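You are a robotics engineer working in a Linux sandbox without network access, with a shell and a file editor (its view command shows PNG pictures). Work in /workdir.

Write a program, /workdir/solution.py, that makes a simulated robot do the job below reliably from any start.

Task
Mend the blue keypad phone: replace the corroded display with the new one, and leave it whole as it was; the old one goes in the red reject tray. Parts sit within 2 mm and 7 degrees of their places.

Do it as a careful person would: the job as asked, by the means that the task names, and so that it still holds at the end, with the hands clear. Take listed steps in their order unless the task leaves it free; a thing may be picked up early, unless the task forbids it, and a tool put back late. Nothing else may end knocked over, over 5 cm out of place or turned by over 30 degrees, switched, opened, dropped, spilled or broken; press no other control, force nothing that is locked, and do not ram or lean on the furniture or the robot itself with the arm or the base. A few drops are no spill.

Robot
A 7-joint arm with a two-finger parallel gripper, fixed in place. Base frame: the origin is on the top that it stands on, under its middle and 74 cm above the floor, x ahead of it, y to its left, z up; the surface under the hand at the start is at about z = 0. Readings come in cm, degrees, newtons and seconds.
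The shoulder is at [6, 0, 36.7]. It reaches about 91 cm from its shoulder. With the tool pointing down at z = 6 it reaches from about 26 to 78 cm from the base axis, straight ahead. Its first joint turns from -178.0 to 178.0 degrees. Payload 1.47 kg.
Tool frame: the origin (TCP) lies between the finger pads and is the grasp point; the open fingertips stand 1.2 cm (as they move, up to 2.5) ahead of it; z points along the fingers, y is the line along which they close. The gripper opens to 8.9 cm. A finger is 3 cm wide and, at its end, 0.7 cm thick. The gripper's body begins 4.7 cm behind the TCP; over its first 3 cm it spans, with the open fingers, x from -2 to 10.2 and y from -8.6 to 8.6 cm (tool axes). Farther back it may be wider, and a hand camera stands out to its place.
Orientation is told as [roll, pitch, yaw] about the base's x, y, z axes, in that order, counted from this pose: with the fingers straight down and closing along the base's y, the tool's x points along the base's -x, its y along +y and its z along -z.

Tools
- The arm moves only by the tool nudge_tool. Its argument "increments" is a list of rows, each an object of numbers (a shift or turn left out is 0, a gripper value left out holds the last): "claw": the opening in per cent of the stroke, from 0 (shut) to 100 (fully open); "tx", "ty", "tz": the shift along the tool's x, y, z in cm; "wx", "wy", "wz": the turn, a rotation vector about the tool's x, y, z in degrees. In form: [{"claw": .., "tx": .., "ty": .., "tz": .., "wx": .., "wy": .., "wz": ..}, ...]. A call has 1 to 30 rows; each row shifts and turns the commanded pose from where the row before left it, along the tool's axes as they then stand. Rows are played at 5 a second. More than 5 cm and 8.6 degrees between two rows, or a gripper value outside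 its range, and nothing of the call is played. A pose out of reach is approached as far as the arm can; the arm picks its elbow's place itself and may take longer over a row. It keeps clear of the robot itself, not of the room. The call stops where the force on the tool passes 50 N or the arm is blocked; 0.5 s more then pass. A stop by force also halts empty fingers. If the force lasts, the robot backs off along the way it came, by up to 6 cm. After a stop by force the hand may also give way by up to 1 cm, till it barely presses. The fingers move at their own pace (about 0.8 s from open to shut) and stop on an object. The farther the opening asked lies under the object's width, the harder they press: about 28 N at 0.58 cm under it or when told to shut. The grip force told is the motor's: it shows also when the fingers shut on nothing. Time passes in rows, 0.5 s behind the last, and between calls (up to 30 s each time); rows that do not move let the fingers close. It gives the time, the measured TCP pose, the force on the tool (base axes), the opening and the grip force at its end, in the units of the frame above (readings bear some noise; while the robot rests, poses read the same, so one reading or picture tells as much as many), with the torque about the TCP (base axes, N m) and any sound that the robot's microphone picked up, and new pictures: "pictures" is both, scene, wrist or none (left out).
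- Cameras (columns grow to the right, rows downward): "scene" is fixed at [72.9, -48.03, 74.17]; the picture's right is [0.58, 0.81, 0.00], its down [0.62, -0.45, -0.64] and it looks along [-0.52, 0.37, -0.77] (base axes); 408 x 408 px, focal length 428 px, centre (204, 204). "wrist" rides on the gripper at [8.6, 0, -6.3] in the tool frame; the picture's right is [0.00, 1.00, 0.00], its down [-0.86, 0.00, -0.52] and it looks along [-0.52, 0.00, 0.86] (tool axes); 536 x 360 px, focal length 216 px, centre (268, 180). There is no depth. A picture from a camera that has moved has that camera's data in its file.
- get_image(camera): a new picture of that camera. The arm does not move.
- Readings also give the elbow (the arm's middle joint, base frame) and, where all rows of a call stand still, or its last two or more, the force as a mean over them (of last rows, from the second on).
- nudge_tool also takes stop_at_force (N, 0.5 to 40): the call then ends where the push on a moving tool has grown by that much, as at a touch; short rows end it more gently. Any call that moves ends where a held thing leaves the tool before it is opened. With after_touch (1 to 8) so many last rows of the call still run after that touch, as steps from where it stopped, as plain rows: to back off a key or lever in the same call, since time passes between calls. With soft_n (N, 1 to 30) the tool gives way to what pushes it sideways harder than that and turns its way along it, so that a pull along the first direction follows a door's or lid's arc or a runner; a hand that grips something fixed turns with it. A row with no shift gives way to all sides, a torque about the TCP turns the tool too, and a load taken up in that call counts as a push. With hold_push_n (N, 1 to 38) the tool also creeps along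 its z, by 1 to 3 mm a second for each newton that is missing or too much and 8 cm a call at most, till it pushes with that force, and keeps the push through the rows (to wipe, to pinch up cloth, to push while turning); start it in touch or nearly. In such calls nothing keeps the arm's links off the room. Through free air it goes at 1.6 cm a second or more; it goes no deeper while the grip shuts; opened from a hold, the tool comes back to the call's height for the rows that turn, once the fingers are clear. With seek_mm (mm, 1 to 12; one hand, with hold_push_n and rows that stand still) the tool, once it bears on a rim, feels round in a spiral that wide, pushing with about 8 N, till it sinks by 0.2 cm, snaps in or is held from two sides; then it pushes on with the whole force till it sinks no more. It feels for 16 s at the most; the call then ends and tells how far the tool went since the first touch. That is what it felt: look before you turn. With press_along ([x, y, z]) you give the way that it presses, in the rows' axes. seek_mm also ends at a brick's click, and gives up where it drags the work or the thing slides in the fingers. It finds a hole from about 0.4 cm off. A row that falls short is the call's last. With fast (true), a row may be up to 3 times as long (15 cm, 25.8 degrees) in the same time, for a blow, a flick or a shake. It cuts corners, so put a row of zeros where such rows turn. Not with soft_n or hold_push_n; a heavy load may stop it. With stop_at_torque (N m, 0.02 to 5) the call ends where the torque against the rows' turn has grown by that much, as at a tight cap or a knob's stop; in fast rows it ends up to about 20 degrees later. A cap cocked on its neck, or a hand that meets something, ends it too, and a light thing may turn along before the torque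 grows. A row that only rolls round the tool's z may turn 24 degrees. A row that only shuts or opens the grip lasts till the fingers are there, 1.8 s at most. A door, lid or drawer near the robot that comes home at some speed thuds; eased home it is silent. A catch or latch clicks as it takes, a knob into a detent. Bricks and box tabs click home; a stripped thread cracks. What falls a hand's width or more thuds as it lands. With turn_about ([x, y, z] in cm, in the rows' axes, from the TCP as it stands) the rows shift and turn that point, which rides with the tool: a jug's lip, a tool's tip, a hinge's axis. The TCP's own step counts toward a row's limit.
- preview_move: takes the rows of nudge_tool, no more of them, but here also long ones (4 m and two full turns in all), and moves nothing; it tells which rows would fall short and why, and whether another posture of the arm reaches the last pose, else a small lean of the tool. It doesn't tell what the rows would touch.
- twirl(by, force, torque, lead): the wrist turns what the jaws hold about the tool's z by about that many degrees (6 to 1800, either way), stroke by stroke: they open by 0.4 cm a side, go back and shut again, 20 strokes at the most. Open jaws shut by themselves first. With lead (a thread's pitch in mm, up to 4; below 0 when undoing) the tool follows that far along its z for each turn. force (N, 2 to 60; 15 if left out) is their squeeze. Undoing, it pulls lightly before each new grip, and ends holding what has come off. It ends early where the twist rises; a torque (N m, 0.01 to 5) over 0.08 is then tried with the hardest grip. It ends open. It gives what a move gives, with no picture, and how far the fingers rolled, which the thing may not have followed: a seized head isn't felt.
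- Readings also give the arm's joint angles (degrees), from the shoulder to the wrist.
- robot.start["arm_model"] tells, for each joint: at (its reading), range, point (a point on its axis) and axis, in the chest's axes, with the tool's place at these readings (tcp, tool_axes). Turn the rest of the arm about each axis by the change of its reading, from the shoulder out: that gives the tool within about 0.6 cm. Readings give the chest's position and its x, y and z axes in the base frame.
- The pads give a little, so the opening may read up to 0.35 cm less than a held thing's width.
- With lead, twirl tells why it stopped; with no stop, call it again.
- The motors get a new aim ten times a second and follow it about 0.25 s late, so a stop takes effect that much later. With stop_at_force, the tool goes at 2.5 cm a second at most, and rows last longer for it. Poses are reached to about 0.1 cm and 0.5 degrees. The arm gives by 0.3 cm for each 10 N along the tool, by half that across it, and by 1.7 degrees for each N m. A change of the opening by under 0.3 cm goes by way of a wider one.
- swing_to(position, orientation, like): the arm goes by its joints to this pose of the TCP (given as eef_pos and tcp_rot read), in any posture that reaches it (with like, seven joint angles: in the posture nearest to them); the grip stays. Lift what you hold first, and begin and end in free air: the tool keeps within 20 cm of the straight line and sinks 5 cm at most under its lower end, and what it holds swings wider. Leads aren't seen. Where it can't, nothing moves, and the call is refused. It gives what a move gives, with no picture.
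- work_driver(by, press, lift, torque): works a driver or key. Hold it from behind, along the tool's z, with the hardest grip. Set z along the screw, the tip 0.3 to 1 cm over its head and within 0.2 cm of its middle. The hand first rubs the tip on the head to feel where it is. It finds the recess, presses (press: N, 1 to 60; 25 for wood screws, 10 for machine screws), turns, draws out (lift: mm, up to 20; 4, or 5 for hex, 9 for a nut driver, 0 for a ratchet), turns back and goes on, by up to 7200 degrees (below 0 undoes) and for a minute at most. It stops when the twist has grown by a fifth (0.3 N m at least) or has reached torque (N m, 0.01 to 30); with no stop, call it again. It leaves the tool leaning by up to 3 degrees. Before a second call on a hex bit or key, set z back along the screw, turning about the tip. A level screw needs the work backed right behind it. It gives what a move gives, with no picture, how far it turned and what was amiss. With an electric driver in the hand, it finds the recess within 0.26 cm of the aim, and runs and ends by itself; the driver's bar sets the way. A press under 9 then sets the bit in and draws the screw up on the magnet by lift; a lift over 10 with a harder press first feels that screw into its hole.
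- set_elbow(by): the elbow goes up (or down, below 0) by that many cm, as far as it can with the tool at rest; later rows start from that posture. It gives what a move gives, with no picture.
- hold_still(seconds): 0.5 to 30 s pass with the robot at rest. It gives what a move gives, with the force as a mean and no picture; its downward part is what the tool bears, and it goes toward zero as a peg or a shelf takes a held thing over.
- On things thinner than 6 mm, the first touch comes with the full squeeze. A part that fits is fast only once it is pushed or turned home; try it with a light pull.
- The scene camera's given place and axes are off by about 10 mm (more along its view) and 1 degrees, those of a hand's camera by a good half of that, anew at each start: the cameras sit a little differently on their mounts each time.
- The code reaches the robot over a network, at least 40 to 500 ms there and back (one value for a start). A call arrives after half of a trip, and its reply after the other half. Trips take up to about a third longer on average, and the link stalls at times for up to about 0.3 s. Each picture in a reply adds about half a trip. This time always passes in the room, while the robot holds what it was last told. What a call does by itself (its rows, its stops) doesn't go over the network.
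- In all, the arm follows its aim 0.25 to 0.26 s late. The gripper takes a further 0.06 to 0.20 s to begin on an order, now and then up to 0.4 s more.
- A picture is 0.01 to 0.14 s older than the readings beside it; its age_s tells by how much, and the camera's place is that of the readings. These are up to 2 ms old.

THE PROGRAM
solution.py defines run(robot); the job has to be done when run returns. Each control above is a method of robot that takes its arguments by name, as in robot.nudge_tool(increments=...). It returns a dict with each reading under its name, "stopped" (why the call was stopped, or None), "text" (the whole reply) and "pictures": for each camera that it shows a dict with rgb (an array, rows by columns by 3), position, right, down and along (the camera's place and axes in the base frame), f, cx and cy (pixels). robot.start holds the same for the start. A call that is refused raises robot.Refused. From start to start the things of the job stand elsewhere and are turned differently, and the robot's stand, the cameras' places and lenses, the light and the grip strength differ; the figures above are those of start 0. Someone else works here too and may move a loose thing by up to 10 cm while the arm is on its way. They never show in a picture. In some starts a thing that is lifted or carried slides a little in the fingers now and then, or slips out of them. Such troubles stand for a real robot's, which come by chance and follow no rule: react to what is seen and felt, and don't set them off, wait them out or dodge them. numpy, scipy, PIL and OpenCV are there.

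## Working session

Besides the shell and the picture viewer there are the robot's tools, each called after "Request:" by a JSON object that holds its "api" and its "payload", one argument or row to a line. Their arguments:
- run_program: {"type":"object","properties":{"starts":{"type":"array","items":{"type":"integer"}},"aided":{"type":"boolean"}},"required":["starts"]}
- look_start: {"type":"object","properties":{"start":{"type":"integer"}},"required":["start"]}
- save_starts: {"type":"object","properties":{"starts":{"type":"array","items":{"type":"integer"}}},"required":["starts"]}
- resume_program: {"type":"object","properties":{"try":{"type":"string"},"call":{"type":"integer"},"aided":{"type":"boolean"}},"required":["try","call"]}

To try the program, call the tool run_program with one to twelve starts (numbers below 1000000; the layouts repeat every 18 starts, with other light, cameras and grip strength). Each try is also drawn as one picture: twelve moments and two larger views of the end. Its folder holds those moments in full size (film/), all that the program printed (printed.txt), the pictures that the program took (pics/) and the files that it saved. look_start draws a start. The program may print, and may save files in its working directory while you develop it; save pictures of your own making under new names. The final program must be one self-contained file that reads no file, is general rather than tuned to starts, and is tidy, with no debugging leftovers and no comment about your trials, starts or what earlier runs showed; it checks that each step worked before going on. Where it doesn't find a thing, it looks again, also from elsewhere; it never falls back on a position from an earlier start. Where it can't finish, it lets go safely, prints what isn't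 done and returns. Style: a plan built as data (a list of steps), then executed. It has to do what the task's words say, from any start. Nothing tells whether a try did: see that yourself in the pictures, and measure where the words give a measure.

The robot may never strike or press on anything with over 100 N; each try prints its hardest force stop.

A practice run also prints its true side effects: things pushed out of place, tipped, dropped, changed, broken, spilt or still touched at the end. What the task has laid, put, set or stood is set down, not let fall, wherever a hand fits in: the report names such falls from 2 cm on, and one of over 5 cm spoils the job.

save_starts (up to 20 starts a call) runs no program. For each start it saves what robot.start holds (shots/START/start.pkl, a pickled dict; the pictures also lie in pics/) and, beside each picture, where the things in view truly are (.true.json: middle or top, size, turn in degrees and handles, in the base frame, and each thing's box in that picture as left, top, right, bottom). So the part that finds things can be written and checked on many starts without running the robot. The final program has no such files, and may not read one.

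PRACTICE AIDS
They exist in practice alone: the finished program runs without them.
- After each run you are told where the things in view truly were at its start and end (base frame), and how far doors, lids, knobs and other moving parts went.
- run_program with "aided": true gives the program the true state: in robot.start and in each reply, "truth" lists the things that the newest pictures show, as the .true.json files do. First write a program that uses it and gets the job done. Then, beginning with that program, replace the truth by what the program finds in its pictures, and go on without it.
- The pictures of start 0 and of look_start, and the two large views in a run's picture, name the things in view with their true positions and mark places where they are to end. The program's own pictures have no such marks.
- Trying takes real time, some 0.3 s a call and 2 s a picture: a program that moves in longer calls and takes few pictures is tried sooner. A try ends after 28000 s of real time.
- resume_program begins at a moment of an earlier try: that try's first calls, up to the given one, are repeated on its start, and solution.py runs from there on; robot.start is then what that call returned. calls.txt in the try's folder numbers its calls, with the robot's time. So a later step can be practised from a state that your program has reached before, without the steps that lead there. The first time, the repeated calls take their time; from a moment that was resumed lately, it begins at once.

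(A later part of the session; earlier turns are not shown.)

```bash
cd /workdir && cat -n src/p5* | sed -n 300,580p
```

```text
   300	        """Go to the part, look at it once more, grip it and lift it."""
   301	        arm, grip, expected = self.arm, grasp.grip, part.frame
   302	        part.failed_tools.append(expected @ grasp.frame)
   303	        arm.set_opening(grasp.opening)
   304	        self.drive(way)
   305	        if not self.confirm(part, self.look()) or distance(part.frame, expected) > 0.8:
   306	            raise Trouble(f"the {part.name} is not where it was")
   307	        tool, part.sure = part.frame @ grasp.frame, False
   308	        arm.move(tool @ pose(z=-2.0))
   309	        touched = arm.reach_in(tool) if part.lies_flat() and not grip.feel else arm.feel(tool, tool[:3, 2], 0.4)
   310	        miss = offset(tool, arm.pose)
   311	        if miss[2] < (-0.3 if touched else min(-0.3, 1.3 * grip.tip)):
   312	            raise Trouble(f"the fingers did not get down beside the {part.name}")
   313	        if part.seat.seen is None:
   314	            part.seat.seen, part.seat.tool = self.close_up(part, part.frame), tool
   315	        part.seated = False
   316	        arm.set_opening(grip.width - 0.6)
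   317	        if abs(arm.width - grip.width) > 0.35:
   318	            arm.set_opening(grasp.opening)
   319	            raise Trouble(f"the fingers did not close on the {part.name}")
   320	        self.load = Load(part, grasp, pose(x=-miss[0], z=-miss[2]) @ grasp.held)
   321	        part.failed_tools.clear()
   322	        clear = self.bench.over(arm.pose, self.load, tool[:3, 2])
   323	        arm.move(arm.pose @ pose(z=-1.0), 0.12)
   324	        self.check_load()
   325	        if clear is not None:
   326	            arm.move(clear, 0.5)
   327	
   328	    # ---- putting
   329	
   330	    def carry(self, target):
   331	        """Bring the load over the best free goal of the target; gives that goal."""
   332	        self.load.part.frame = self.arm.pose @ self.load.held
   333	        for goal, over in itertools.islice(target.approaches(target.goals(), self.load), 6):
   334	            if self.travel(over):
   335	                return goal
   336	        raise Trouble(f"there is no way to carry the {self.load.part.name} to its place")
   337	
   338	    def put(self, target):
   339	        """Set the load down at the target, where things may have been moved meanwhile, and let go of it."""
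   340	        bench, part = self.bench, self.load.part
   341	        for _ in range(3):
   342	            goal = self.carry(target)
   343	            if target.base is bench.tray:
   344	                before = bench.tray.frame
   345	                if not self.confirm(bench.tray, self.look()):
   346	                    self.find(bench.tray)
   347	                if distance(before, bench.tray.frame) > 0.5:
   348	                    continue
   349	            tool = goal @ inverse(self.load.held)
   350	            touched = self.arm.feel(tool, SINK, 0.6)
   351	            self.check_load()
   352	            if touched and self.arm.pose[2, 3] < tool[2, 3] + 0.7:
   353	                self.release()
   354	                self.arm.move(self.arm.pose @ BACK, 0.7)
   355	                self.confirm(part, self.look())
   356	                return
   357	            self.arm.move(raised(tool, CRUISE + 0.2))
   358	            for thing in [target.base] if target.base else [bench.tray, bench.new_display]:
   359	                if thing is not part:
   360	                    self.find(thing)
   361	        raise Trouble(f"the {part.name} could not be set down")
   362	
   363	    def release(self, push=0.0):
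   364	        part, grasp, held = self.load
   365	        part.frame, self.load = self.arm.pose @ held, None
   366	        self.arm.set_opening(grasp.opening, push)
   367	
   368	    def fit(self, target):
   369	        """Put the load into its seat in the phone, and check that it lies there as it did, and has latched."""
   370	        arm, part = self.arm, self.load.part
   371	        wanted = arm.latches + part.seat.latches
   372	        self.carry(target)
   373	        self.insert(target)
   374	        if part.seat.latches and arm.latches < wanted:
   375	            arm.sink(0.7, 12)
   376	        self.release(0.15 * part.seat.latches)
   377	        part.frame = self.close_up(part, part.seat.seen)
   378	        aside, above, _ = target.miss(part.frame)
   379	        arm.move(arm.pose @ BACK, 0.7)
   380	        self.confirm(part, self.look())
   381	        if not part.seat.latches:
   382	            part.seated = aside < 0.13 and above < 0.11
   383	        elif aside < 0.25 and above < 0.6:
   384	            part.seated = arm.latches >= wanted or self.press_home(part, wanted)
   385	        if not part.seated:
   386	            raise Trouble(f"the {part.name} does not lie in its seat")
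   387	
   388	    def insert(self, target):
   389	        """Lower the load into its seat, at the aim and then at spots around it, until it goes all the way.
   390	
   391	        The housing is offered only once: where it stops short, its rim may have tipped the board.
   392	        """
   393	        arm, (part, grasp, _) = self.arm, self.load
   394	        clear, play = (1.0, 0.35) if part.seat.latches else (0.5, 0.07)
   395	        for aside in AROUND[:1] if part is self.bench.housing else AROUND:
   396	            held = inverse(arm.pose) @ self.close_up(part, arm.pose @ self.load.held)
   397	            self.load, goal = Load(part, grasp, held), part.seat.seen @ pose(*aside)
   398	            tools = raised(target.goals() @ inverse(held) @ pose(y=held[1, 3]), 0.15)
   399	            if not self.bench.has_room(tools, part, grasp.grip.width, grasp.opening)[0]:
   400	                raise Trouble(f"the {part.name} has slid too far in the fingers")
   401	            arm.line_up(raised(goal, clear), held)
   402	            arm.sink(clear + 0.4)
   403	            self.check_load()
   404	            above_rib = arm.pose[2, 3] - fingertip(grasp.grip.width) - goal[2, 3] - part.seat.rib
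   405	            if min(target.miss(arm.pose @ held)[2], above_rib) < play:
   406	                return
   407	            arm.move(raised(arm.pose, clear + 0.2), 0.15)
   408	        raise Trouble(f"the {part.name} does not go into its seat")
   409	
   410	    def press_home(self, part, wanted):
   411	        """Press a part down with the shut fingertips; tells whether the wanted count of latches is then reached."""
   412	        arm, top = self.arm, part.shape.solids[:, 2, 1].max()
   413	        tool = min((part.seat.seen @ pose(z=top + fingertip(0), yaw=side) @ DOWN for side in (0, 180)),
   414	                   key=lambda tool: abs(polar(tool)[5]))
   415	        if self.travel(raised(tool, 2.0)):
   416	            arm.set_opening(0)
   417	            for force in (20, 32):
   418	                if arm.latches < wanted:
   419	                    arm.feel(tool, SINK, 1.6, force)
   420	            arm.move(raised(tool, 2.0))
   421	        return arm.latches >= wanted
   422	
   423	    # ---- mishaps
   424	
   425	    def resting_place(self, part):
   426	        return (OnBattery if part is self.bench.board else OnTable)(self.bench, part)
   427	
   428	    def lay_down(self):
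   429	        """Lower the load where it is until it rests on something, and let go."""
   430	        self.arm.feel(raised(self.arm.pose, -(self.arm.pose @ self.load.held)[2, 3]), SINK, 0.3)
   431	        self.release()
   432	
   433	    def shove(self, part):
   434	        """Slide a part that cannot be gripped where it lies away from what it leans on or lies next to."""
   435	        arm = self.arm
   436	        for stroke in itertools.islice(self.bench.shoves(part), 12):
   437	            way = self.way_to(raised(stroke[0], 5), arm.width, [stroke[:1], stroke[1:]])
   438	            if way is not None:
   439	                self.drive(way)
   440	                arm.set_opening(0)
   441	                if arm.feel(stroke[0], SINK, 0):
   442	                    arm.move(raised(arm.pose, 0.2))
   443	                arm.play(arm.rows(line(arm.pose, stroke[-1] @ inverse(stroke[0]) @ arm.pose, 0.3)), stop_at_force=6)
   444	                return arm.move(raised(arm.pose, 5), 0.7)
   445	
   446	    def make_room(self, part):
   447	        """Help a part that cannot be gripped: take the housing away from beside the board, or slide the part."""
   448	        housing = self.bench.housing
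   449	        part.failed_tools.clear()
   450	        crowded = part is self.bench.board and collides(part.frame, BOARD.solids, boxes(*housing.solids()), 1.5)[0]
   451	        if not (crowded and part.frame[2, 3] < 1.5 and self.shift(housing, Aside(self.bench, housing))):
   452	            self.shove(part)
   453	
   454	    def back_off(self):
   455	        """Draw the empty hand back along its axis until it is clear of everything."""
   456	        tools = self.arm.pose @ twist(np.outer(np.arange(0, 4.1, 0.5), [0, 0, -1, 0, 0, 0]))
   457	        self.arm.move(tools[np.argmax([*self.bench.passable(tools[:-1], self.arm.width, None), True])], 0.7)
   458	
   459	    def recover(self, trouble):
   460	        """After a mishap, end with empty fingers above the bench."""
   461	        if self.load:
   462	            part = self.load.part
   463	            try:
   464	                if not isinstance(trouble, Slip):
   465	                    return self.put(self.resting_place(part))
   466	            except Slip:
   467	                pass
   468	            except Trouble:
   469	                with contextlib.suppress(Trouble):
   470	                    if self.load:
   471	                        self.lay_down()
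   472	            if self.load:
   473	                self.release()
   474	            part.frame, part.sure = levelled(part.frame), False
   475	        for _ in range(2):
   476	            with contextlib.suppress(Trouble):
   477	                return self.back_off()
   478	
   479	    # ---- the steps
   480	
   481	    def ascertain(self, part):
   482	        if not (part.sure or part.seated):
   483	            self.find(part)
   484	
   485	    def shift(self, part, target):
   486	        """Bring a part to the target, or halfway where one grasp will not do for both ends; tells whether it could."""
   487	        self.ascertain(part)
   488	        self.unwind()
   489	        choice = self.choose(part, target)
   490	        if choice is None:
   491	            self.regroup(polar(part.frame @ DOWN)[0])
   492	            choice = self.choose(part, target)
   493	        if choice is None:
   494	            return False
   495	        grasp, way, stop = choice
   496	        if stop is not target:
   497	            part.dead_ends.append(part.frame)
   498	        self.take(part, grasp, way)
   499	        (self.fit if stop.exact else self.put)(stop)
   500	        return True
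   501	
   502	    def transfer(self, name, destination):
   503	        """Move a part until it is seen to be at its destination."""
   504	        part = getattr(self.bench, name)
   505	        target = destination(self.bench, part)
   506	        for _ in range(4):
   507	            self.ascertain(part)
   508	            if target.reached():
   509	                return
   510	            stubborn = part.may_slide() and len(part.failed_tools) > 2
   511	            if stubborn or not self.shift(part, target):
   512	                part.sure = False
   513	                if part.may_slide():
   514	                    self.make_room(part)
   515	                raise Trouble(f"there is no way to take hold of the {part.name}")
   516	        raise Trouble(f"the {part.name} has not come to its place")
   517	
   518	    def cover_board(self):
   519	        """Snap the housing over the board.  After a mishap above it, the board is first put on its pins anew."""
   520	        board = self.bench.board
   521	        if not board.seated:
   522	            self.transfer("housing", OnTable)
   523	            self.transfer("board", InPhone)
   524	        try:
   525	            self.transfer("housing", InPhone)
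   526	        except Trouble:
   527	            if np.linalg.norm(self.arm.pose[:2, 3] - board.frame[:2, 3]) < 11:
   528	                board.seated = board.sure = False
   529	            raise
   530	
   531	    def stand_clear(self):
   532	        """Lift the open hand well above the work."""
   533	        station = polar(self.arm.pose)
   534	        self.arm.set_opening(STROKE)
   535	        self.travel(from_polar(np.r_[station[0], max(station[1], 28), max(station[2], 18), 0, 0, 0]))
   536	
   537	    def perform(self, step):
   538	        """Do a step, and try it again whatever slips or shifts on the way."""
   539	        vain_searches = 0
   540	        for tries_left in reversed(range(step.tries)):
   541	            try:
   542	                return step.action(self, *step.arguments)
   543	            except (Trouble, self.arm.robot.Refused) as trouble:
   544	                self.recover(trouble)
   545	                vain_searches += isinstance(trouble, Lost)
   546	                if not tries_left or vain_searches == 3:
   547	                    raise
   548	                print(f"Trying again: {trouble}.")
   549	
   550	
   551	Step = namedtuple("Step", "title tries action arguments", defaults=((),))
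   552	PLAN = [
   553	    Step("find the phone", 2, Mender.find_phone),
   554	    Step("measure the phone and the room around it", 2, Mender.survey),
   555	    Step("find the new display", 3, Mender.locate, ("new_display",)),
   556	    Step("find the reject tray", 3, Mender.locate, ("tray",)),
   557	    Step("take off the battery cover", 12, Mender.transfer, ("cover", OnTable)),
   558	    Step("take out the inner housing with the battery", 12, Mender.transfer, ("housing", OnTable)),
   559	    Step("lift out the circuit board", 12, Mender.transfer, ("board", OnBattery)),
   560	    Step("put the corroded display in the reject tray", 12, Mender.transfer, ("old_display", InTray)),
   561	    Step("seat the new display", 16, Mender.transfer, ("new_display", InPhone)),
   562	    Step("put the circuit board back on its pins", 12, Mender.transfer, ("board", InPhone)),
   563	    Step("snap the inner housing back", 16, Mender.cover_board),
   564	    Step("snap the battery cover back", 12, Mender.transfer, ("cover", InPhone)),
   565	    Step("move the hand clear", 2, Mender.stand_clear),
   566	]
   567	
   568	
   569	def run(robot):
   570	    mender = Mender(robot)
   571	    for index, step in enumerate(PLAN):
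   572	        try:
   573	            mender.perform(step)
   574	        except (Trouble, robot.Refused) as trouble:
   575	            print(f"Stopped: {trouble}.")
   576	            print("Not done:", "; ".join(later.title for later in PLAN[index:]) + ".")
   577	            return
   578	        print(f"Done: {step.title}.")
```

```bash
cd /workdir && cat dev/wrap.py dev/askew2.py dev/drop2.py dev/ed.py dev/show.sh; cat dev/lint.py
```

```text
# ======== DEV HARNESS
import pickle, time, traceback, functools
np.set_printoptions(precision=2, suppress=True, linewidth=200)
_LOG = open('log.txt', 'w'); _T0 = time.process_time(); _S = dict(t=0, n=0, W={}, m=None, depth=0)
_print = print
def log(*a): _print('[%5.0f c%3d cpu%4.0f]' % (_S['t'], _S['n'], time.process_time() - _T0), *a, file=_LOG, flush=True)
def print(*a): log('PRINT', *a); _print(*a)
NAMES = {id(COVER): 'blue battery cover', id(HOUSING): 'grey inner housing', id(BOARD): 'red circuit board', id(OLD_DISPLAY): 'corroded display',
         id(NEW_DISPLAY): 'new display', id(TRAY): 'red reject tray', id(LEAFLET): 'leaflet', id(PHONE): 'phone fascia'}
def PF(F):
    m = _S['m']; P = m.bench.phone.frame if m and m.bench.phone.frame is not None else np.eye(4)
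    G = inverse(P) @ F; return '(%.2f %.2f %.2f yaw %.1f tilt %.1f)' % (*G[:3, 3], heading(G), tilt(G))
def TR(shape):
    t = _S['W'].get(NAMES.get(id(shape)))
    return '' if not t else 'TRUE ' + PF(pose(*t['centre'][:2], t['foot_top_z'][0], yaw=t['yaw']))[:-9] + 'tilt %s)' % t['tilt']
class Spy:
    def __init__(s, r): s.r = r; s.start = r.start; s.Refused = r.Refused
    def __getattr__(s, name):
        def call(**k):
            if name == 'nudge_tool' and 'inject' in globals(): 
                o = inject(s, k)
                if o: return o
            j0, e0 = (_S['m'].arm.joints, _S['m'].arm.elbow_height) if _S['m'] else (0, 0)
            try: o = getattr(s.r, name)(**k)
            except s.r.Refused as e: log('      REFUSED', name, e); raise
            _S['n'] += name != 'preview_move'; _S['t'] = o.get('t', _S['t'])
            for t in o.get('truth') or []: _S['W'][t['name']] = t
            extra = [x for x in o['text'].split('\n') if x.startswith(('heard', 'the '))]
            if name == 'preview_move':
                if 'would fall short' in o: log('      preview', len(k['increments']), o['would fall short'][:110])
            elif name == 'nudge_tool':
                if extra or (o['stopped'] and 'changed by' not in o['stopped']): log('      EVENT', o['stopped'], extra)
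            elif name == 'set_elbow': log('      ELBOW', j0.round(), e0, '->', np.array(o['joint angles']).round(), o['elbow'], extra or '', offset(_S['m'].arm.pose, pose(*o['eef_pos']))[:3])
            elif name == 'swing_to': log('      swing', np.array(k['like']).round(), np.array(o['joint angles']).round(), extra or '')
            elif name == 'get_image':
                m = _S['m']; log('      picture', k['camera'], extra or '')
                pickle.dump(dict(pic=o['pictures'][k['camera']], truth=o.get('truth'), pose=m.arm.pose, width=m.arm.width, error=m.arm.wrist.error, table=m.arm.wrist.table,
                                 things={t.name: t.frame for t in m.bench.things}, load=m.load and (m.load.part.name, m.load.held)), open('%03d.pkl' % _S['n'], 'wb'))
            return o
        return call
def _wrap(owner, name, after=None, before=None):
    f = getattr(owner, name) if owner else globals()[name]
    @functools.wraps(f)
    def g(*a, **k):
        if before: before(*a, **k)
        _S['depth'] += name in ('search', 'calibrate')
        try: r = f(*a, **k)
        finally: _S['depth'] -= name in ('search', 'calibrate')
        if after: after(r, *a, **k)
        return r
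    setattr(owner, name, g) if owner else globals().__setitem__(name, g)
_wrap(None, 'track', lambda r, sh, st, v, sp: _S['depth'] or log('    track', NAMES.get(id(sh)), len(v), 'q %.2f' % r[1], PF(r[0]), 'from', PF(st), TR(sh)))
_wrap(None, 'search', lambda r, sh, *a: log('    search', NAMES.get(id(sh)), ' '.join('%.2f %s' % (q, PF(F)) for F, q in r), TR(sh)))
_wrap(None, 'calibrate', lambda r, v, p: log('    calibrate', len(v), offset(np.eye(4), v[0].camera.error), 'phone', r[:3, 3], heading(r), 'q', [round(quality(PHONE, r, [x]), 2) for x in v],
      'dir', [round(quality(COVER, r @ pose(z=3.3, yaw=y), v[1:]), 3) for y in (0, 180)], v[0].camera.table))
_wrap(Mender, 'choose', lambda r, m, part, t: log('  choose', part.name, type(t).__name__, r and (tuple(r[0].grip), r[0].opening, 'psi %.0f' % polar(part.frame @ r[0].frame)[5], type(r[2]).__name__)))
_wrap(Mender, 'carry', lambda r, m, t: log('  carried to', PF(r), 'at', PF(m.arm.pose @ m.load.held)))
_wrap(Mender, 'look_at', lambda r, m, p, h, a=None: log('  look_at', PF(pose(*p)), h, r and (PF(m.arm.pose), 'psi %.0f' % polar(m.arm.pose)[5])))
_wrap(Mender, 'close_up', lambda r, m, p, e: log('  close_up', offset(e, r), 'vs seen', p.seat.seen is not None and offset(p.seat.seen, r), 'in tool', offset(m.arm.pose @ DOWN, r), 'w', m.arm.width))
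_wrap(Mender, 'press_home', lambda r, m, p, w: log('  pressed', r))
_wrap(Mender, 'note', lambda r, m, t, f, v: log('    noted', t.name, PF(t.frame), TR(t.shape)))
_wrap(Mender, 'drive', lambda r, m, w: log('      joints', m.arm.joints.round()))
_wrap(InPhone, 'miss', lambda r, t, f: log('    miss', np.array(r), offset(t.part.seat.seen, f)))
_wrap(Arm, 'line_up', lambda r, a, g, h: log('    lined', offset(g, a.pose @ h)))
_wrap(Arm, 'sink', lambda r, a, d, f=2.5: d > .31 and log('    sink', r, 'F', f, 'z %.2f' % a.pose[2, 3]))
_wrap(Arm, 'feel', lambda r, a, g, d, b, f=2.5: log('    feel', r, 'F', f, 'miss', (inverse(_S['m'].bench.phone.frame)[:3, :3] @ (a.pose[:3, 3] - g[:3, 3])), _S['m'].load and PF(a.pose @ _S['m'].load.held)))
_wrap(Mender, '__init__', None, lambda m, r: _S.__setitem__('m0', m))
_init = Mender.__init__
def _i(m, r): _init(m, r); _S['m'] = m
Mender.__init__ = _i
_run = run
def run(robot):
    try: _run(Spy(robot))
    except Exception: log(traceback.format_exc()); _print(traceback.format_exc()[-1500:])
    log('END')
_wrap(Arm, 'reach_in', lambda r, a, g: log('    reach_in', r, offset(g, a.pose)))
_wrap(Arm, 'set_opening', lambda r, a, w, p=0: abs(a.width - w) > .2 and log('    opening', w, a.width))
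_wrap(Mender, 'shove', lambda r, m, p: log('  shove ended at', PF(m.arm.pose)), lambda m, p: log('  shove', PF(p.frame), [(PF(f), np.linalg.norm(s[-1][:3, 3])) for f, s in m.bench.slides(p)[:3]]))

# practice: offer the housing askew once, let the program cope, then look under it
_take = Mender.take
_A = dict(on=False, offers=0)
def take(m, part, grasp, way):
    if not (_A['on'] and part is m.bench.housing): return _take(m, part, grasp, way)
    _A['on'] = False
    a = (2.2, 3)[int(abs(m.scene_view.frame[0, 3]) * 1000) % 2]
    log('ASKEW', a)
    _take(m, part, grasp._replace(frame=grasp.frame @ pose(z=1.0) @ pose(pitch=a) @ pose(z=-1.2)), way)
    _A['offers'] = 4
Mender.take = take
_insert = Mender.insert
def insert(m, target):
    if not _A['offers']: return _insert(m, target)
    part = m.load.part
    for k in range(4):
        part.seated = True
        try: return _insert(m, target)
        except Slip: raise
        except Trouble:
            if k == 3: raise
        finally: part.seated = False; _A['offers'] = 0
Mender.insert = insert
def arm_it(m): _A['on'] = True
def peek(m):
    m.bench.housing.seated = False
    m.transfer('housing', OnTable)
    m.look_at(m.bench.board.frame[:3, 3], 7)
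    t, s = _S['W']['red circuit board'], _S['W']['round speaker']
    _print('UNDER', (inverse(m.bench.phone.frame) @ [*t['centre'], 1])[:2], t['foot_top_z'], t['tilt'], s['foot_top_z'])
_P = _print
def print(*a):
    log('PRINT', *a)
    if not a[0].startswith('Done'): _P(*a)
PLAN[6:] = [PLAN[6], PLAN[9]] + [Step('arm', 1, arm_it), PLAN[10], Step('peek', 6, peek)] * 2
# practice only: let the board go between housing and phone, then see whether the recovery copes
def _drop(m, name, dest, shares):
    part = getattr(m.bench, name)
    for share in shares:
        a = offset(m.bench.phone.frame, part.frame)
        if abs(a[5]) > 90: a[5] -= 180 * np.sign(a[5]); flip = 180
        else: flip = 0
        spot = m.bench.phone.frame @ pose(a[0] * (1 - share), a[1] * (1 - share), 2.6, yaw=a[5] * (1 - share) + flip)
        class Here(Target):
            def goals(s): return spot[None]
        def grab():
            if not (part.sure or part.seated): m.find(part)
            m.unwind()
            grasp, way, stop = m.choose(part, Here(m.bench, part)) or (None,) * 3
            if grasp is None: return log('NO GRASP FOR DROP')
            m.take(part, grasp, way)
            over = m.bench.over(spot @ inverse(m.load.held), m.load)
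            if over is None or not m.travel(over): return m.put(m.resting_place(part))
            m.release(); part.frame, part.sure = levelled(part.frame), False; m.back_off()
            print('DROPPED', name, round(share, 2), PF(spot))
        try:
            m.perform(Step('x', 4, lambda m: grab()))
            m.perform(Step("y", 12, Mender.transfer, (name, dest)))
            print('RECOVERED')
        except Trouble as t:
            print('FAILED', t); raise
def _mk(name, dest, n):
    return Step('drops ' + name, 1, lambda m: _drop(m, name, dest, np.random.default_rng(int(abs(m.first_pose[0, 3]) * 100) + len(name)).uniform(0.2, 0.7, n)))
PLAN[7:] = [_mk("board", OnBattery, 3)]

def sub(path, old, new, count=1):
    path='/workdir/src/'+path+'.py'; s=open(path).read()
    assert s.count(old)==count, (path, old, s.count(old))
    open(path,'w').write(s.replace(old,new))
def between(path, a, b, new):
    path='/workdir/src/'+path+'.py'; s=open(path).read(); assert s.count(a)==1,(a,s.count(a)); i=s.index(a); j=s.index(b,i) if b else len(s)
    open(path,'w').write(s[:i]+new+s[j:])
#!/bin/bash
# brief log of one run
grep -v "picture\|  track\|  search\|joints\|look_at\|Done:\|preview" /workdir/runs/$1/log.txt | sed 's/np.float64//g; s/ cpu *[0-9]*\]/]/; s/  */ /g; s/stopped in row [0-9]*: the force on the tool changed.*as the tool got//; s/; the commanded pose is now the measured one//' | cut -c1-${2:-200}
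import ast,sys,builtins,re,symtable
src=open('/workdir/final.py').read(); ns={}; exec(compile(src,'final','exec'),ns)
def walk(t):
    for s in t.get_symbols():
        if t.get_name()!='top' and s.is_referenced() and s.is_global() and s.get_name() not in ns and not hasattr(builtins,s.get_name()): print('UNDEFINED',s.get_name(),t.get_name())
    for c in t.get_children(): walk(c)
walk(symtable.symtable(src,'f','exec'))
tree=ast.parse(src); defs=[n.name for n in ast.walk(tree) if isinstance(n,(ast.FunctionDef,ast.ClassDef))]+[k for k in ns if k.isupper()]
for d in set(defs):
    if len(re.findall(r'\b'+d+r'\b',src))<2 and d not in('run',): print('UNUSED',d)
attrs={n.attr for n in ast.walk(tree) if isinstance(n,ast.Attribute) and isinstance(n.ctx,ast.Store)}|set(defs)|{'base','exact','REST'}
for n in ast.walk(tree):
    if isinstance(n,ast.Attribute) and isinstance(n.value,ast.Name) and n.value.id in('self','arm','bench','view') and n.attr not in attrs: print('ATTR?',n.value.id,n.attr,n.lineno)
for i,l in enumerate(src.split('\n')):
    if len(l)>120: print('LONG',i+1)
```

```bash
cd /workdir/runs && for r in 017_start16 033_start2 041_start63 046_start45 054_start135 055_start145 057_start4 064_start18; do echo "== $r"; grep -n -i "leant\|arm was blocked" $r/log.txt | cut -c1-330 | head -4; done; ls 064_start18 | head -20
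```

```text
== 017_start16
6:   EV ['the wrist leant on something, up to 11 N']
== 033_start2
190:[  261 c133 cpu  62]       EVENT stopped in row 3: the arm was blocked (arm near the robot's body); the commanded pose is now the measured one []
191:[  262 c134 cpu  62]       EVENT stopped in row 2: the arm was blocked (arm near the robot's body); the commanded pose is now the measured one []
== 041_start63
149:[  274 c129 cpu  56]       EVENT stopped in row 6: the arm was blocked (arm near the robot's body); the commanded pose is now the measured one []
== 046_start45
158:[  244 c134 cpu  66]       EVENT stopped in row 7: the arm was blocked (arm near the robot's body); the commanded pose is now the measured one []
== 054_start135
174:[  365 c135 cpu 149]       EVENT stopped in row 5: the arm was blocked (arm near the robot's body); the commanded pose is now the measured one []
== 055_start145
28:[   45 c 22 cpu  18]       EVENT None ['the forearm leant on something, up to 8 N']
== 057_start4
81:[  110 c 59 cpu  29]       EVENT stopped in row 2: the arm was blocked (arm near the robot's body); the commanded pose is now the measured one []
== 064_start18
448:[  697 c359 cpu  87]       EVENT stopped in row 2: the arm was blocked (forearm on something outside); the commanded pose is now the measured one ['the forearm leant on something, up to 134 N']
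008.pkl
010.pkl
013.pkl
016.pkl
019.pkl
020.pkl
028.pkl
031.pkl
032.pkl
035.pkl
038.pkl
043.pkl
050.pkl
053.pkl
062.pkl
065.pkl
069.pkl
077.pkl
081.pkl
086.pkl
```

```bash
cd /workdir/runs && n=$(grep -n -i "leant" 064_start18/log.txt | head -1 | cut -d: -f1); sed -n "$((n-40)),$((n+14))p" 064_start18/log.txt | grep -v "  track\|  search" | sed 's/np.float64//g; s/  */ /g' | cut -c1-260
```

```text
[ 648 c332 cpu 80] joints [-36. -35. -28. 173. -24. 41. 18.]
[ 650 c334 cpu 80] picture wrist 
[ 650 c334 cpu 80] look_at (-20.00 0.00 0.00 yaw -0.5 tilt 0.0) 18 ('(-16.18 -10.15 17.78 yaw -60.4 tilt 0.1)', 'psi -2')
[ 653 c335 cpu 81] joints [ -8. 9. -28. 155. 12. 18. -18.]
[ 654 c337 cpu 81] picture wrist 
[ 654 c337 cpu 81] look_at (-0.23 -13.44 -0.16 yaw -0.5 tilt 0.0) 10 ('(-2.41 -11.61 10.13 yaw -30.9 tilt 0.2)', 'psi 9')
[ 658 c338 cpu 82] joints [ -6. -11. -32. 154. -9. 36. 0.]
[ 659 c340 cpu 82] picture wrist 
[ 659 c340 cpu 82] look_at (0.00 -12.00 0.00 yaw -0.5 tilt 0.0) 18 ('(-1.79 -10.02 18.09 yaw -30.4 tilt 0.4)', 'psi 6')
[ 663 c341 cpu 82] joints [-41. -37. -35. 172. -30. 44. 13.]
[ 664 c343 cpu 82] picture wrist 
[ 664 c343 cpu 83] look_at (-20.00 -12.00 0.00 yaw -0.5 tilt 0.0) 18 ('(-20.12 -11.91 17.75 yaw -60.5 tilt 0.1)', 'psi 8')
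[ 668 c344 cpu 83] joints [ -4. 9. -32. 155. 16. 18. -20.]
[ 670 c346 cpu 83] picture wrist 
[ 670 c346 cpu 84] look_at (-0.36 -13.49 0.59 yaw -0.5 tilt 0.0) 10 ('(-2.63 -11.44 10.01 yaw -30.7 tilt 0.1)', 'psi 9')
[ 674 c347 cpu 84] joints [ 3. 14. -29. 128. 11. 40. -3.]
[ 675 c349 cpu 84] picture wrist 
[ 675 c349 cpu 85] look_at (17.00 -12.00 0.00 yaw -0.5 tilt 0.0) 18 ('(13.29 -10.06 18.07 yaw -30.3 tilt 0.2)', 'psi -5')
[ 679 c350 cpu 85] joints [ -5. 6. -33. 158. 11. 16. -19.]
[ 680 c352 cpu 85] picture wrist 
[ 680 c352 cpu 85] look_at (-2.19 -13.30 2.09 yaw -0.5 tilt 0.0) 10 ('(-4.36 -11.16 10.03 yaw -30.3 tilt 0.3)', 'psi 11')
[ 686 c354 cpu 86] joints [ 17. 10. -14. 132. 4. 38. -0.]
[ 687 c356 cpu 86] picture wrist 
[ 687 c356 cpu 86] look_at (20.00 14.00 0.00 yaw -0.5 tilt 0.0) 18 ('(15.98 11.96 17.99 yaw -0.3 tilt 0.2)', 'psi -2')
[ 697 c359 cpu 87] EVENT stopped in row 2: the arm was blocked (forearm on something outside); the commanded pose is now the measured one ['the forearm leant on something, up to 134 N']
[ 698 c360 cpu 87] PRINT Trying again: the hand did not get where it was sent.
[ 700 c361 cpu 87] ELBOW [-14. -43. -71. 157. -54. 54. 44.] 59.33 -> [-50. -19. -33. 161. -19. 37. 19.] [0.2, 2.66, 66.08] [-0.01 0.01 0.02]
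[ 702 c362 cpu 87] joints [-50. -36. -26. 146. -16. 67. 16.]
[ 704 c363 cpu 87] swing [-81. 0. 0. 160. 0. 20. 0.] [-78. -32. -2. 147. -1. 65. 2.] 
[ 708 c365 cpu 88] joints [-52. 8. 13. 155. -5. 17. -5.]
[ 709 c367 cpu 88] picture wrist 
[ 709 c367 cpu 88] look_at (-0.28 -13.35 0.00 yaw -0.5 tilt 0.0) 10 ('(-2.20 -11.24 10.07 yaw -30.6 tilt 0.4)', 'psi 8')
[ 709 c368 cpu 88] picture scene 
[ 714 c369 cpu 89] joints [-42. -21. 24. 164. 15. 36. -1.]
[ 715 c371 cpu 89] picture wrist 
```

```bash
cd /workdir/runs && sed -n "1,34p" 055_start145/log.txt | grep -v "  track\|  search" | sed 's/np.float64//g; s/  */ /g' | cut -c1-260; cat 064_start18/calls.txt | sed -n 355,362p | cut -c1-1200
```

```text
[ 5 c 1 cpu 4] joints [-104. -53. 69. 126. 48. 83. 125.]
[ 8 c 2 cpu 4] swing [-62. 0. 0. 160. 0. 20. -0.] [-60. -32. -1. 147. -1. 64. 1.] 
[ 9 c 4 cpu 4] picture wrist 
[ 9 c 4 cpu 9] PRINT Done: find the phone.
[ 15 c 5 cpu 9] joints [-62. -14. -5. 156. -2. 37. 2.]
[ 15 c 6 cpu 9] picture wrist 
[ 20 c 8 cpu 9] joints [-52. -2. -19. 164. -2. 17. -88.]
[ 20 c 9 cpu 9] picture wrist 
[ 24 c 11 cpu 9] joints [-45. 4. -19. 164. 6. 12. -4.]
[ 24 c 12 cpu 9] picture wrist 
[ 28 c 14 cpu 9] joints [-40. -2. -22. 165. -3. 17. 92.]
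[ 28 c 15 cpu 9] picture wrist 
[ 28 c 15 cpu 12] calibrate 5 [-0.33 -0.1 0.67 -0.05 -0.41 -0.6 ] phone [ 17.67 -24.77 0. ] 135.31337678001302 q [(1.07), (0.95), (0.91), (0.8), (0.81)] dir [(0.989), (0.825)] [ 0.04 -0.15 5.2 ]
[ 28 c 15 cpu 14] PRINT Done: measure the phone and the room around it.
[ 28 c 16 cpu 14] picture scene 
[ 39 c 18 cpu 16] joints [-55. -8. -44. 174. -25. 13. 16.]
[ 40 c 20 cpu 17] picture wrist 
[ 40 c 20 cpu 17] look_at (14.77 2.71 -0.04 yaw -135.3 tilt 0.0) 10 ('(8.95 8.27 9.87 yaw 134.5 tilt 0.3)', 'psi 1')
[ 43 c 21 cpu 18] ELBOW [-55. -8. -44. 174. -25. 13. 16.] 66.39 -> [-55. -8. -44. 174. -25. 13. 16.] [2.84, -1.43, 66.47] [-0.01 0. -0. ]
[ 45 c 22 cpu 18] EVENT None ['the forearm leant on something, up to 8 N']
[ 45 c 22 cpu 18] joints [-55. -37. -31. 146. -20. 68. 18.]
[ 46 c 23 cpu 18] swing [-92. 0. 0. 160. 0. 20. -1.] [-89. -32. -2. 147. -2. 64. 1.] 
[ 52 c 26 cpu 18] joints [ -63. -7. -34. 174. -17. 13. -109.]
[ 53 c 28 cpu 18] picture wrist 
[ 53 c 28 cpu 18] look_at (15.67 1.09 -0.63 yaw -135.3 tilt 0.0) 10 ('(8.72 8.19 10.00 yaw -105.9 tilt 0.2)', 'psi 120')
355 605.6 s nudge_tool
356 606.0 s get_image
357 607.5 s preview_move
358 609.8 s nudge_tool
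359 611.5 s nudge_tool
360 614.4 s nudge_tool
361 616.1 s nudge_tool
362 618.2 s nudge_tool
```

View /workdir/start0/pics/000_scene.png

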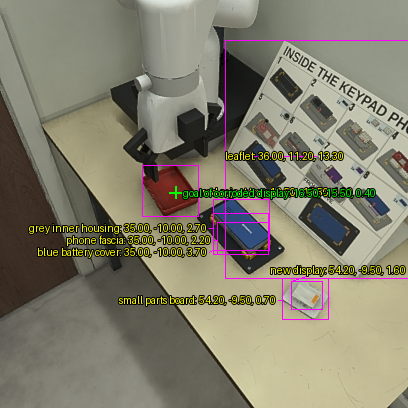

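```bash
cd /workdir && dev/show.sh 064_start126 230 | grep -n "slipped\|Trying\|choose\|noted circuit\|opening\|feel\|shove\|Stopped" | sed -n 1,200p | awk 'NR>20' | head -70
```

```text
42:[ 212 c109] choose circuit board InPhone ((2.6, 0.12, -1.0, -0.6, False, 0, 0, True, 3.5), 3.1, 'psi 22', 'OnBattery')
43:[ 215 c112] noted circuit board (0.03 -0.35 2.50 yaw 1.0 tilt 0.0) TRUE (0.13 -0.37 2.40 yaw -0.2 tilt 3)
44:[ 220 c114] feel True F 2.5 miss [-0.01 -0.06 0.25] None
45:[ 224 c117] PRINT Trying again: the fingers did not close on the circuit board.
46:[ 236 c124] noted circuit board (0.10 -0.42 2.50 yaw 1.1 tilt 0.0) TRUE (0.13 -0.47 2.40 yaw -0.2 tilt 3)
47:[ 244 c125] choose circuit board InPhone ((2.6, 0.12, -1.0, -0.6, False, 0, 0, True, 2.5), 3.6, 'psi 23', 'OnBattery')
48:[ 248 c128] noted circuit board (0.05 -0.43 2.50 yaw 0.9 tilt 0.0) TRUE (0.13 -0.47 2.40 yaw -0.2 tilt 3)
49:[ 252 c130] feel True F 2.5 miss [ 0.12 -0.16 0.22] None
50:[ 257 c133] PRINT Trying again: the fingers did not close on the circuit board.
51:[ 269 c140] noted circuit board (0.11 -0.48 2.50 yaw 1.1 tilt 0.0) TRUE (0.23 -0.47 2.40 yaw 0.8 tilt 3)
52:[ 277 c141] choose circuit board InPhone ((2.6, 0.12, -1.0, -0.6, False, 0, 0, True, 2.5), 3.6, 'psi -157', 'OnBattery')
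53:[ 290 c148] noted circuit board (0.15 -0.46 2.50 yaw 0.3 tilt 0.0) TRUE (0.23 -0.47 2.40 yaw 0.8 tilt 3)
54:[ 295 c150] feel True F 2.5 miss [ 0.05 -0.04 0.21] None
55:[ 299 c153] PRINT Trying again: the fingers did not close on the circuit board.
58:[ 322 c166] noted circuit board (0.14 -0.86 2.50 yaw 1.8 tilt 0.0) TRUE (0.23 -0.87 2.50 yaw 0.8 tilt 2)
59:[ 330 c167] choose circuit board InPhone ((2.6, 0.12, -1.0, -0.6, False, 0, 0, True, 2.5), 3.6, 'psi 24', 'OnBattery')
60:[ 337 c172] noted circuit board (0.08 -0.88 2.50 yaw 1.7 tilt 0.0) TRUE (0.23 -0.87 2.50 yaw 0.8 tilt 2)
61:[ 342 c174] feel True F 2.5 miss [ 0.08 -0.03 0.04] None
62:[ 344 c175] opening 2.0 2.95
63:[ 346 c177] PRINT Trying again: the fingers did not close on the circuit board.
64:[ 358 c184] noted circuit board (0.18 -0.79 2.50 yaw 2.6 tilt 0.0) TRUE (0.23 -0.77 2.50 yaw 2.8 tilt 2)
65:[ 366 c185] choose circuit board InPhone ((2.6, 0.12, -1.0, -0.6, False, 0, 0, True, 2.5), 3.6, 'psi -155', 'OnBattery')
66:[ 379 c192] noted circuit board (0.25 -0.76 2.50 yaw 2.3 tilt 0.0) TRUE (0.23 -0.77 2.50 yaw 2.8 tilt 2)
67:[ 384 c194] feel True F 2.5 miss [-0.01 -0. 0.02] None
68:[ 386 c195] opening 2.0 2.96
69:[ 389 c197] PRINT Trying again: the fingers did not close on the circuit board.
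70:[ 407 c207] noted circuit board (0.15 -0.62 2.50 yaw 2.9 tilt 0.0) TRUE (0.23 -0.57 2.50 yaw 2.8 tilt 2)
71:[ 415 c208] choose circuit board InPhone ((2.6, 0.12, -1.0, -0.6, False, 0, 0, True, 2.5), 3.6, 'psi 25', 'OnBattery')
72:[ 418 c211] noted circuit board (0.12 -0.59 2.50 yaw 3.2 tilt 0.0) TRUE (0.23 -0.57 2.50 yaw 2.8 tilt 2)
73:[ 424 c213] feel True F 2.5 miss [0.02 0.06 0. ] None
74:[ 425 c214] opening 2.0 2.99
75:[ 428 c216] PRINT Trying again: the fingers did not close on the circuit board.
76:[ 440 c223] noted circuit board (0.17 -0.63 2.50 yaw 3.5 tilt 0.0) TRUE (0.23 -0.57 2.50 yaw 2.8 tilt 2)
77:[ 448 c224] choose circuit board InPhone ((2.6, 0.12, -1.0, -0.6, False, 0, 0, True, 2.5), 3.6, 'psi -154', 'OnBattery')
78:[ 460 c231] noted circuit board (0.18 -0.63 2.50 yaw 3.0 tilt 0.0) TRUE (0.23 -0.57 2.50 yaw 2.8 tilt 2)
79:[ 466 c233] feel True F 2.5 miss [-0.07 0.02 0.01] None
80:[ 467 c234] opening 2.0 2.96
81:[ 470 c236] PRINT Trying again: the fingers did not close on the circuit board.
84:[ 493 c249] noted circuit board (0.16 -0.63 2.50 yaw 3.6 tilt 0.0) TRUE (0.23 -0.57 2.50 yaw 2.8 tilt 2)
85:[ 501 c250] choose circuit board InPhone ((2.6, 0.12, -1.0, -0.6, False, 0, 0, True, 2.5), 3.6, 'psi 26', 'OnBattery')
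86:[ 504 c253] noted circuit board (0.12 -0.62 2.50 yaw 3.8 tilt 0.0) TRUE (0.23 -0.57 2.50 yaw 2.8 tilt 2)
87:[ 510 c255] feel True F 2.5 miss [0.15 0.02 0.02] None
88:[ 512 c256] opening 2.0 2.95
89:[ 514 c258] PRINT Trying again: the fingers did not close on the circuit board.
90:[ 526 c265] noted circuit board (0.17 -0.62 2.50 yaw 4.6 tilt 0.0) TRUE (0.23 -0.57 2.50 yaw 3.8 tilt 2)
91:[ 534 c266] choose circuit board InPhone ((2.6, 0.12, -1.0, -0.6, False, 0, 0, True, 2.5), 3.6, 'psi -153', 'OnBattery')
92:[ 546 c273] noted circuit board (0.21 -0.60 2.50 yaw 4.2 tilt 0.0) TRUE (0.23 -0.57 2.50 yaw 3.8 tilt 2)
93:[ 551 c275] feel True F 2.5 miss [0.07 0.07 0.02] None
94:[ 553 c276] opening 2.0 2.99
95:[ 556 c278] PRINT Trying again: the fingers did not close on the circuit board.
96:[ 574 c288] noted circuit board (0.16 -0.60 2.50 yaw 4.8 tilt 0.0) TRUE (0.23 -0.57 2.50 yaw 3.8 tilt 2)
97:[ 582 c289] choose circuit board InPhone ((2.6, 0.12, -1.0, -0.6, False, 0, 0, True, 2.5), 3.6, 'psi 27', 'OnBattery')
98:[ 586 c292] noted circuit board (0.16 -0.61 2.50 yaw 4.7 tilt 0.0) TRUE (0.23 -0.57 2.50 yaw 3.8 tilt 2)
99:[ 591 c294] feel True F 2.5 miss [0.03 0.03 0.02] None
100:[ 592 c295] opening 2.0 2.96
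101:[ 594 c297] PRINT Trying again: the fingers did not close on the circuit board.
104:[ 610 c306] noted circuit board (0.17 -0.61 2.50 yaw 5.0 tilt 0.0) TRUE (0.23 -0.57 2.50 yaw 4.8 tilt 2)
105:[ 617 c307] choose circuit board InPhone ((2.6, 0.12, -1.0, -0.6, False, 0, 0, True, 2.5), 3.6, 'psi -153', 'OnBattery')
106:[ 630 c314] noted circuit board (0.17 -0.59 2.50 yaw 4.7 tilt 0.0) TRUE (0.23 -0.57 2.50 yaw 4.8 tilt 2)
107:[ 636 c316] feel True F 2.5 miss [-0.09 0.04 -0.02] None
108:[ 637 c317] opening 2.0 2.96
109:[ 640 c319] PRINT Stopped: the fingers did not close on the circuit board.
```

```bash
cd /workdir && cat dev/t44.py; python dev/t44.py 2>&1 | tail -30
```

```text
import re,glob,sys
for r in sorted(glob.glob('/workdir/runs/%s_start*/log.txt'%sys.argv[1])):
    L=open(r).read().splitlines()
    for i,l in enumerate(L):
        if 'choose circuit board' in l and 'None' not in l:
            j=next((k for k in range(i+1,len(L)) if 'choose' in L[k]),len(L))
            seg=L[i:j]
            nt=[x for x in L[:i] if 'noted circuit' in x]
            if not nt: continue
            fr=re.search(r'board (\(.*?\))',nt[-1]).group(1)
            if re.search(r' (2.00|2.50) yaw \S+ tilt 0.0',fr): continue
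            g=re.search(r'\(\((.*?)\), (\S+),',l)
            op=[x.split('opening')[1] for x in seg if 'opening' in x]
            fe=[re.sub(r'F 2.5 miss','',x.split('feel')[1])[:28] for x in seg if 'feel' in x][:1]
            pr=[x.split('PRINT')[1][:48] for x in seg if 'PRINT' in x][:1]
            print(r.split('/')[3],fr,g.group(1)[:34],fe,[o.split()[1] for o in op][:3],pr)
Traceback (most recent call last):
  File "/workdir/dev/t44.py", line 2, in <module>
    for r in sorted(glob.glob('/workdir/runs/%s_start*/log.txt'%sys.argv[1])):
                                                                ~~~~~~~~^^^
IndexError: list index out of range
```

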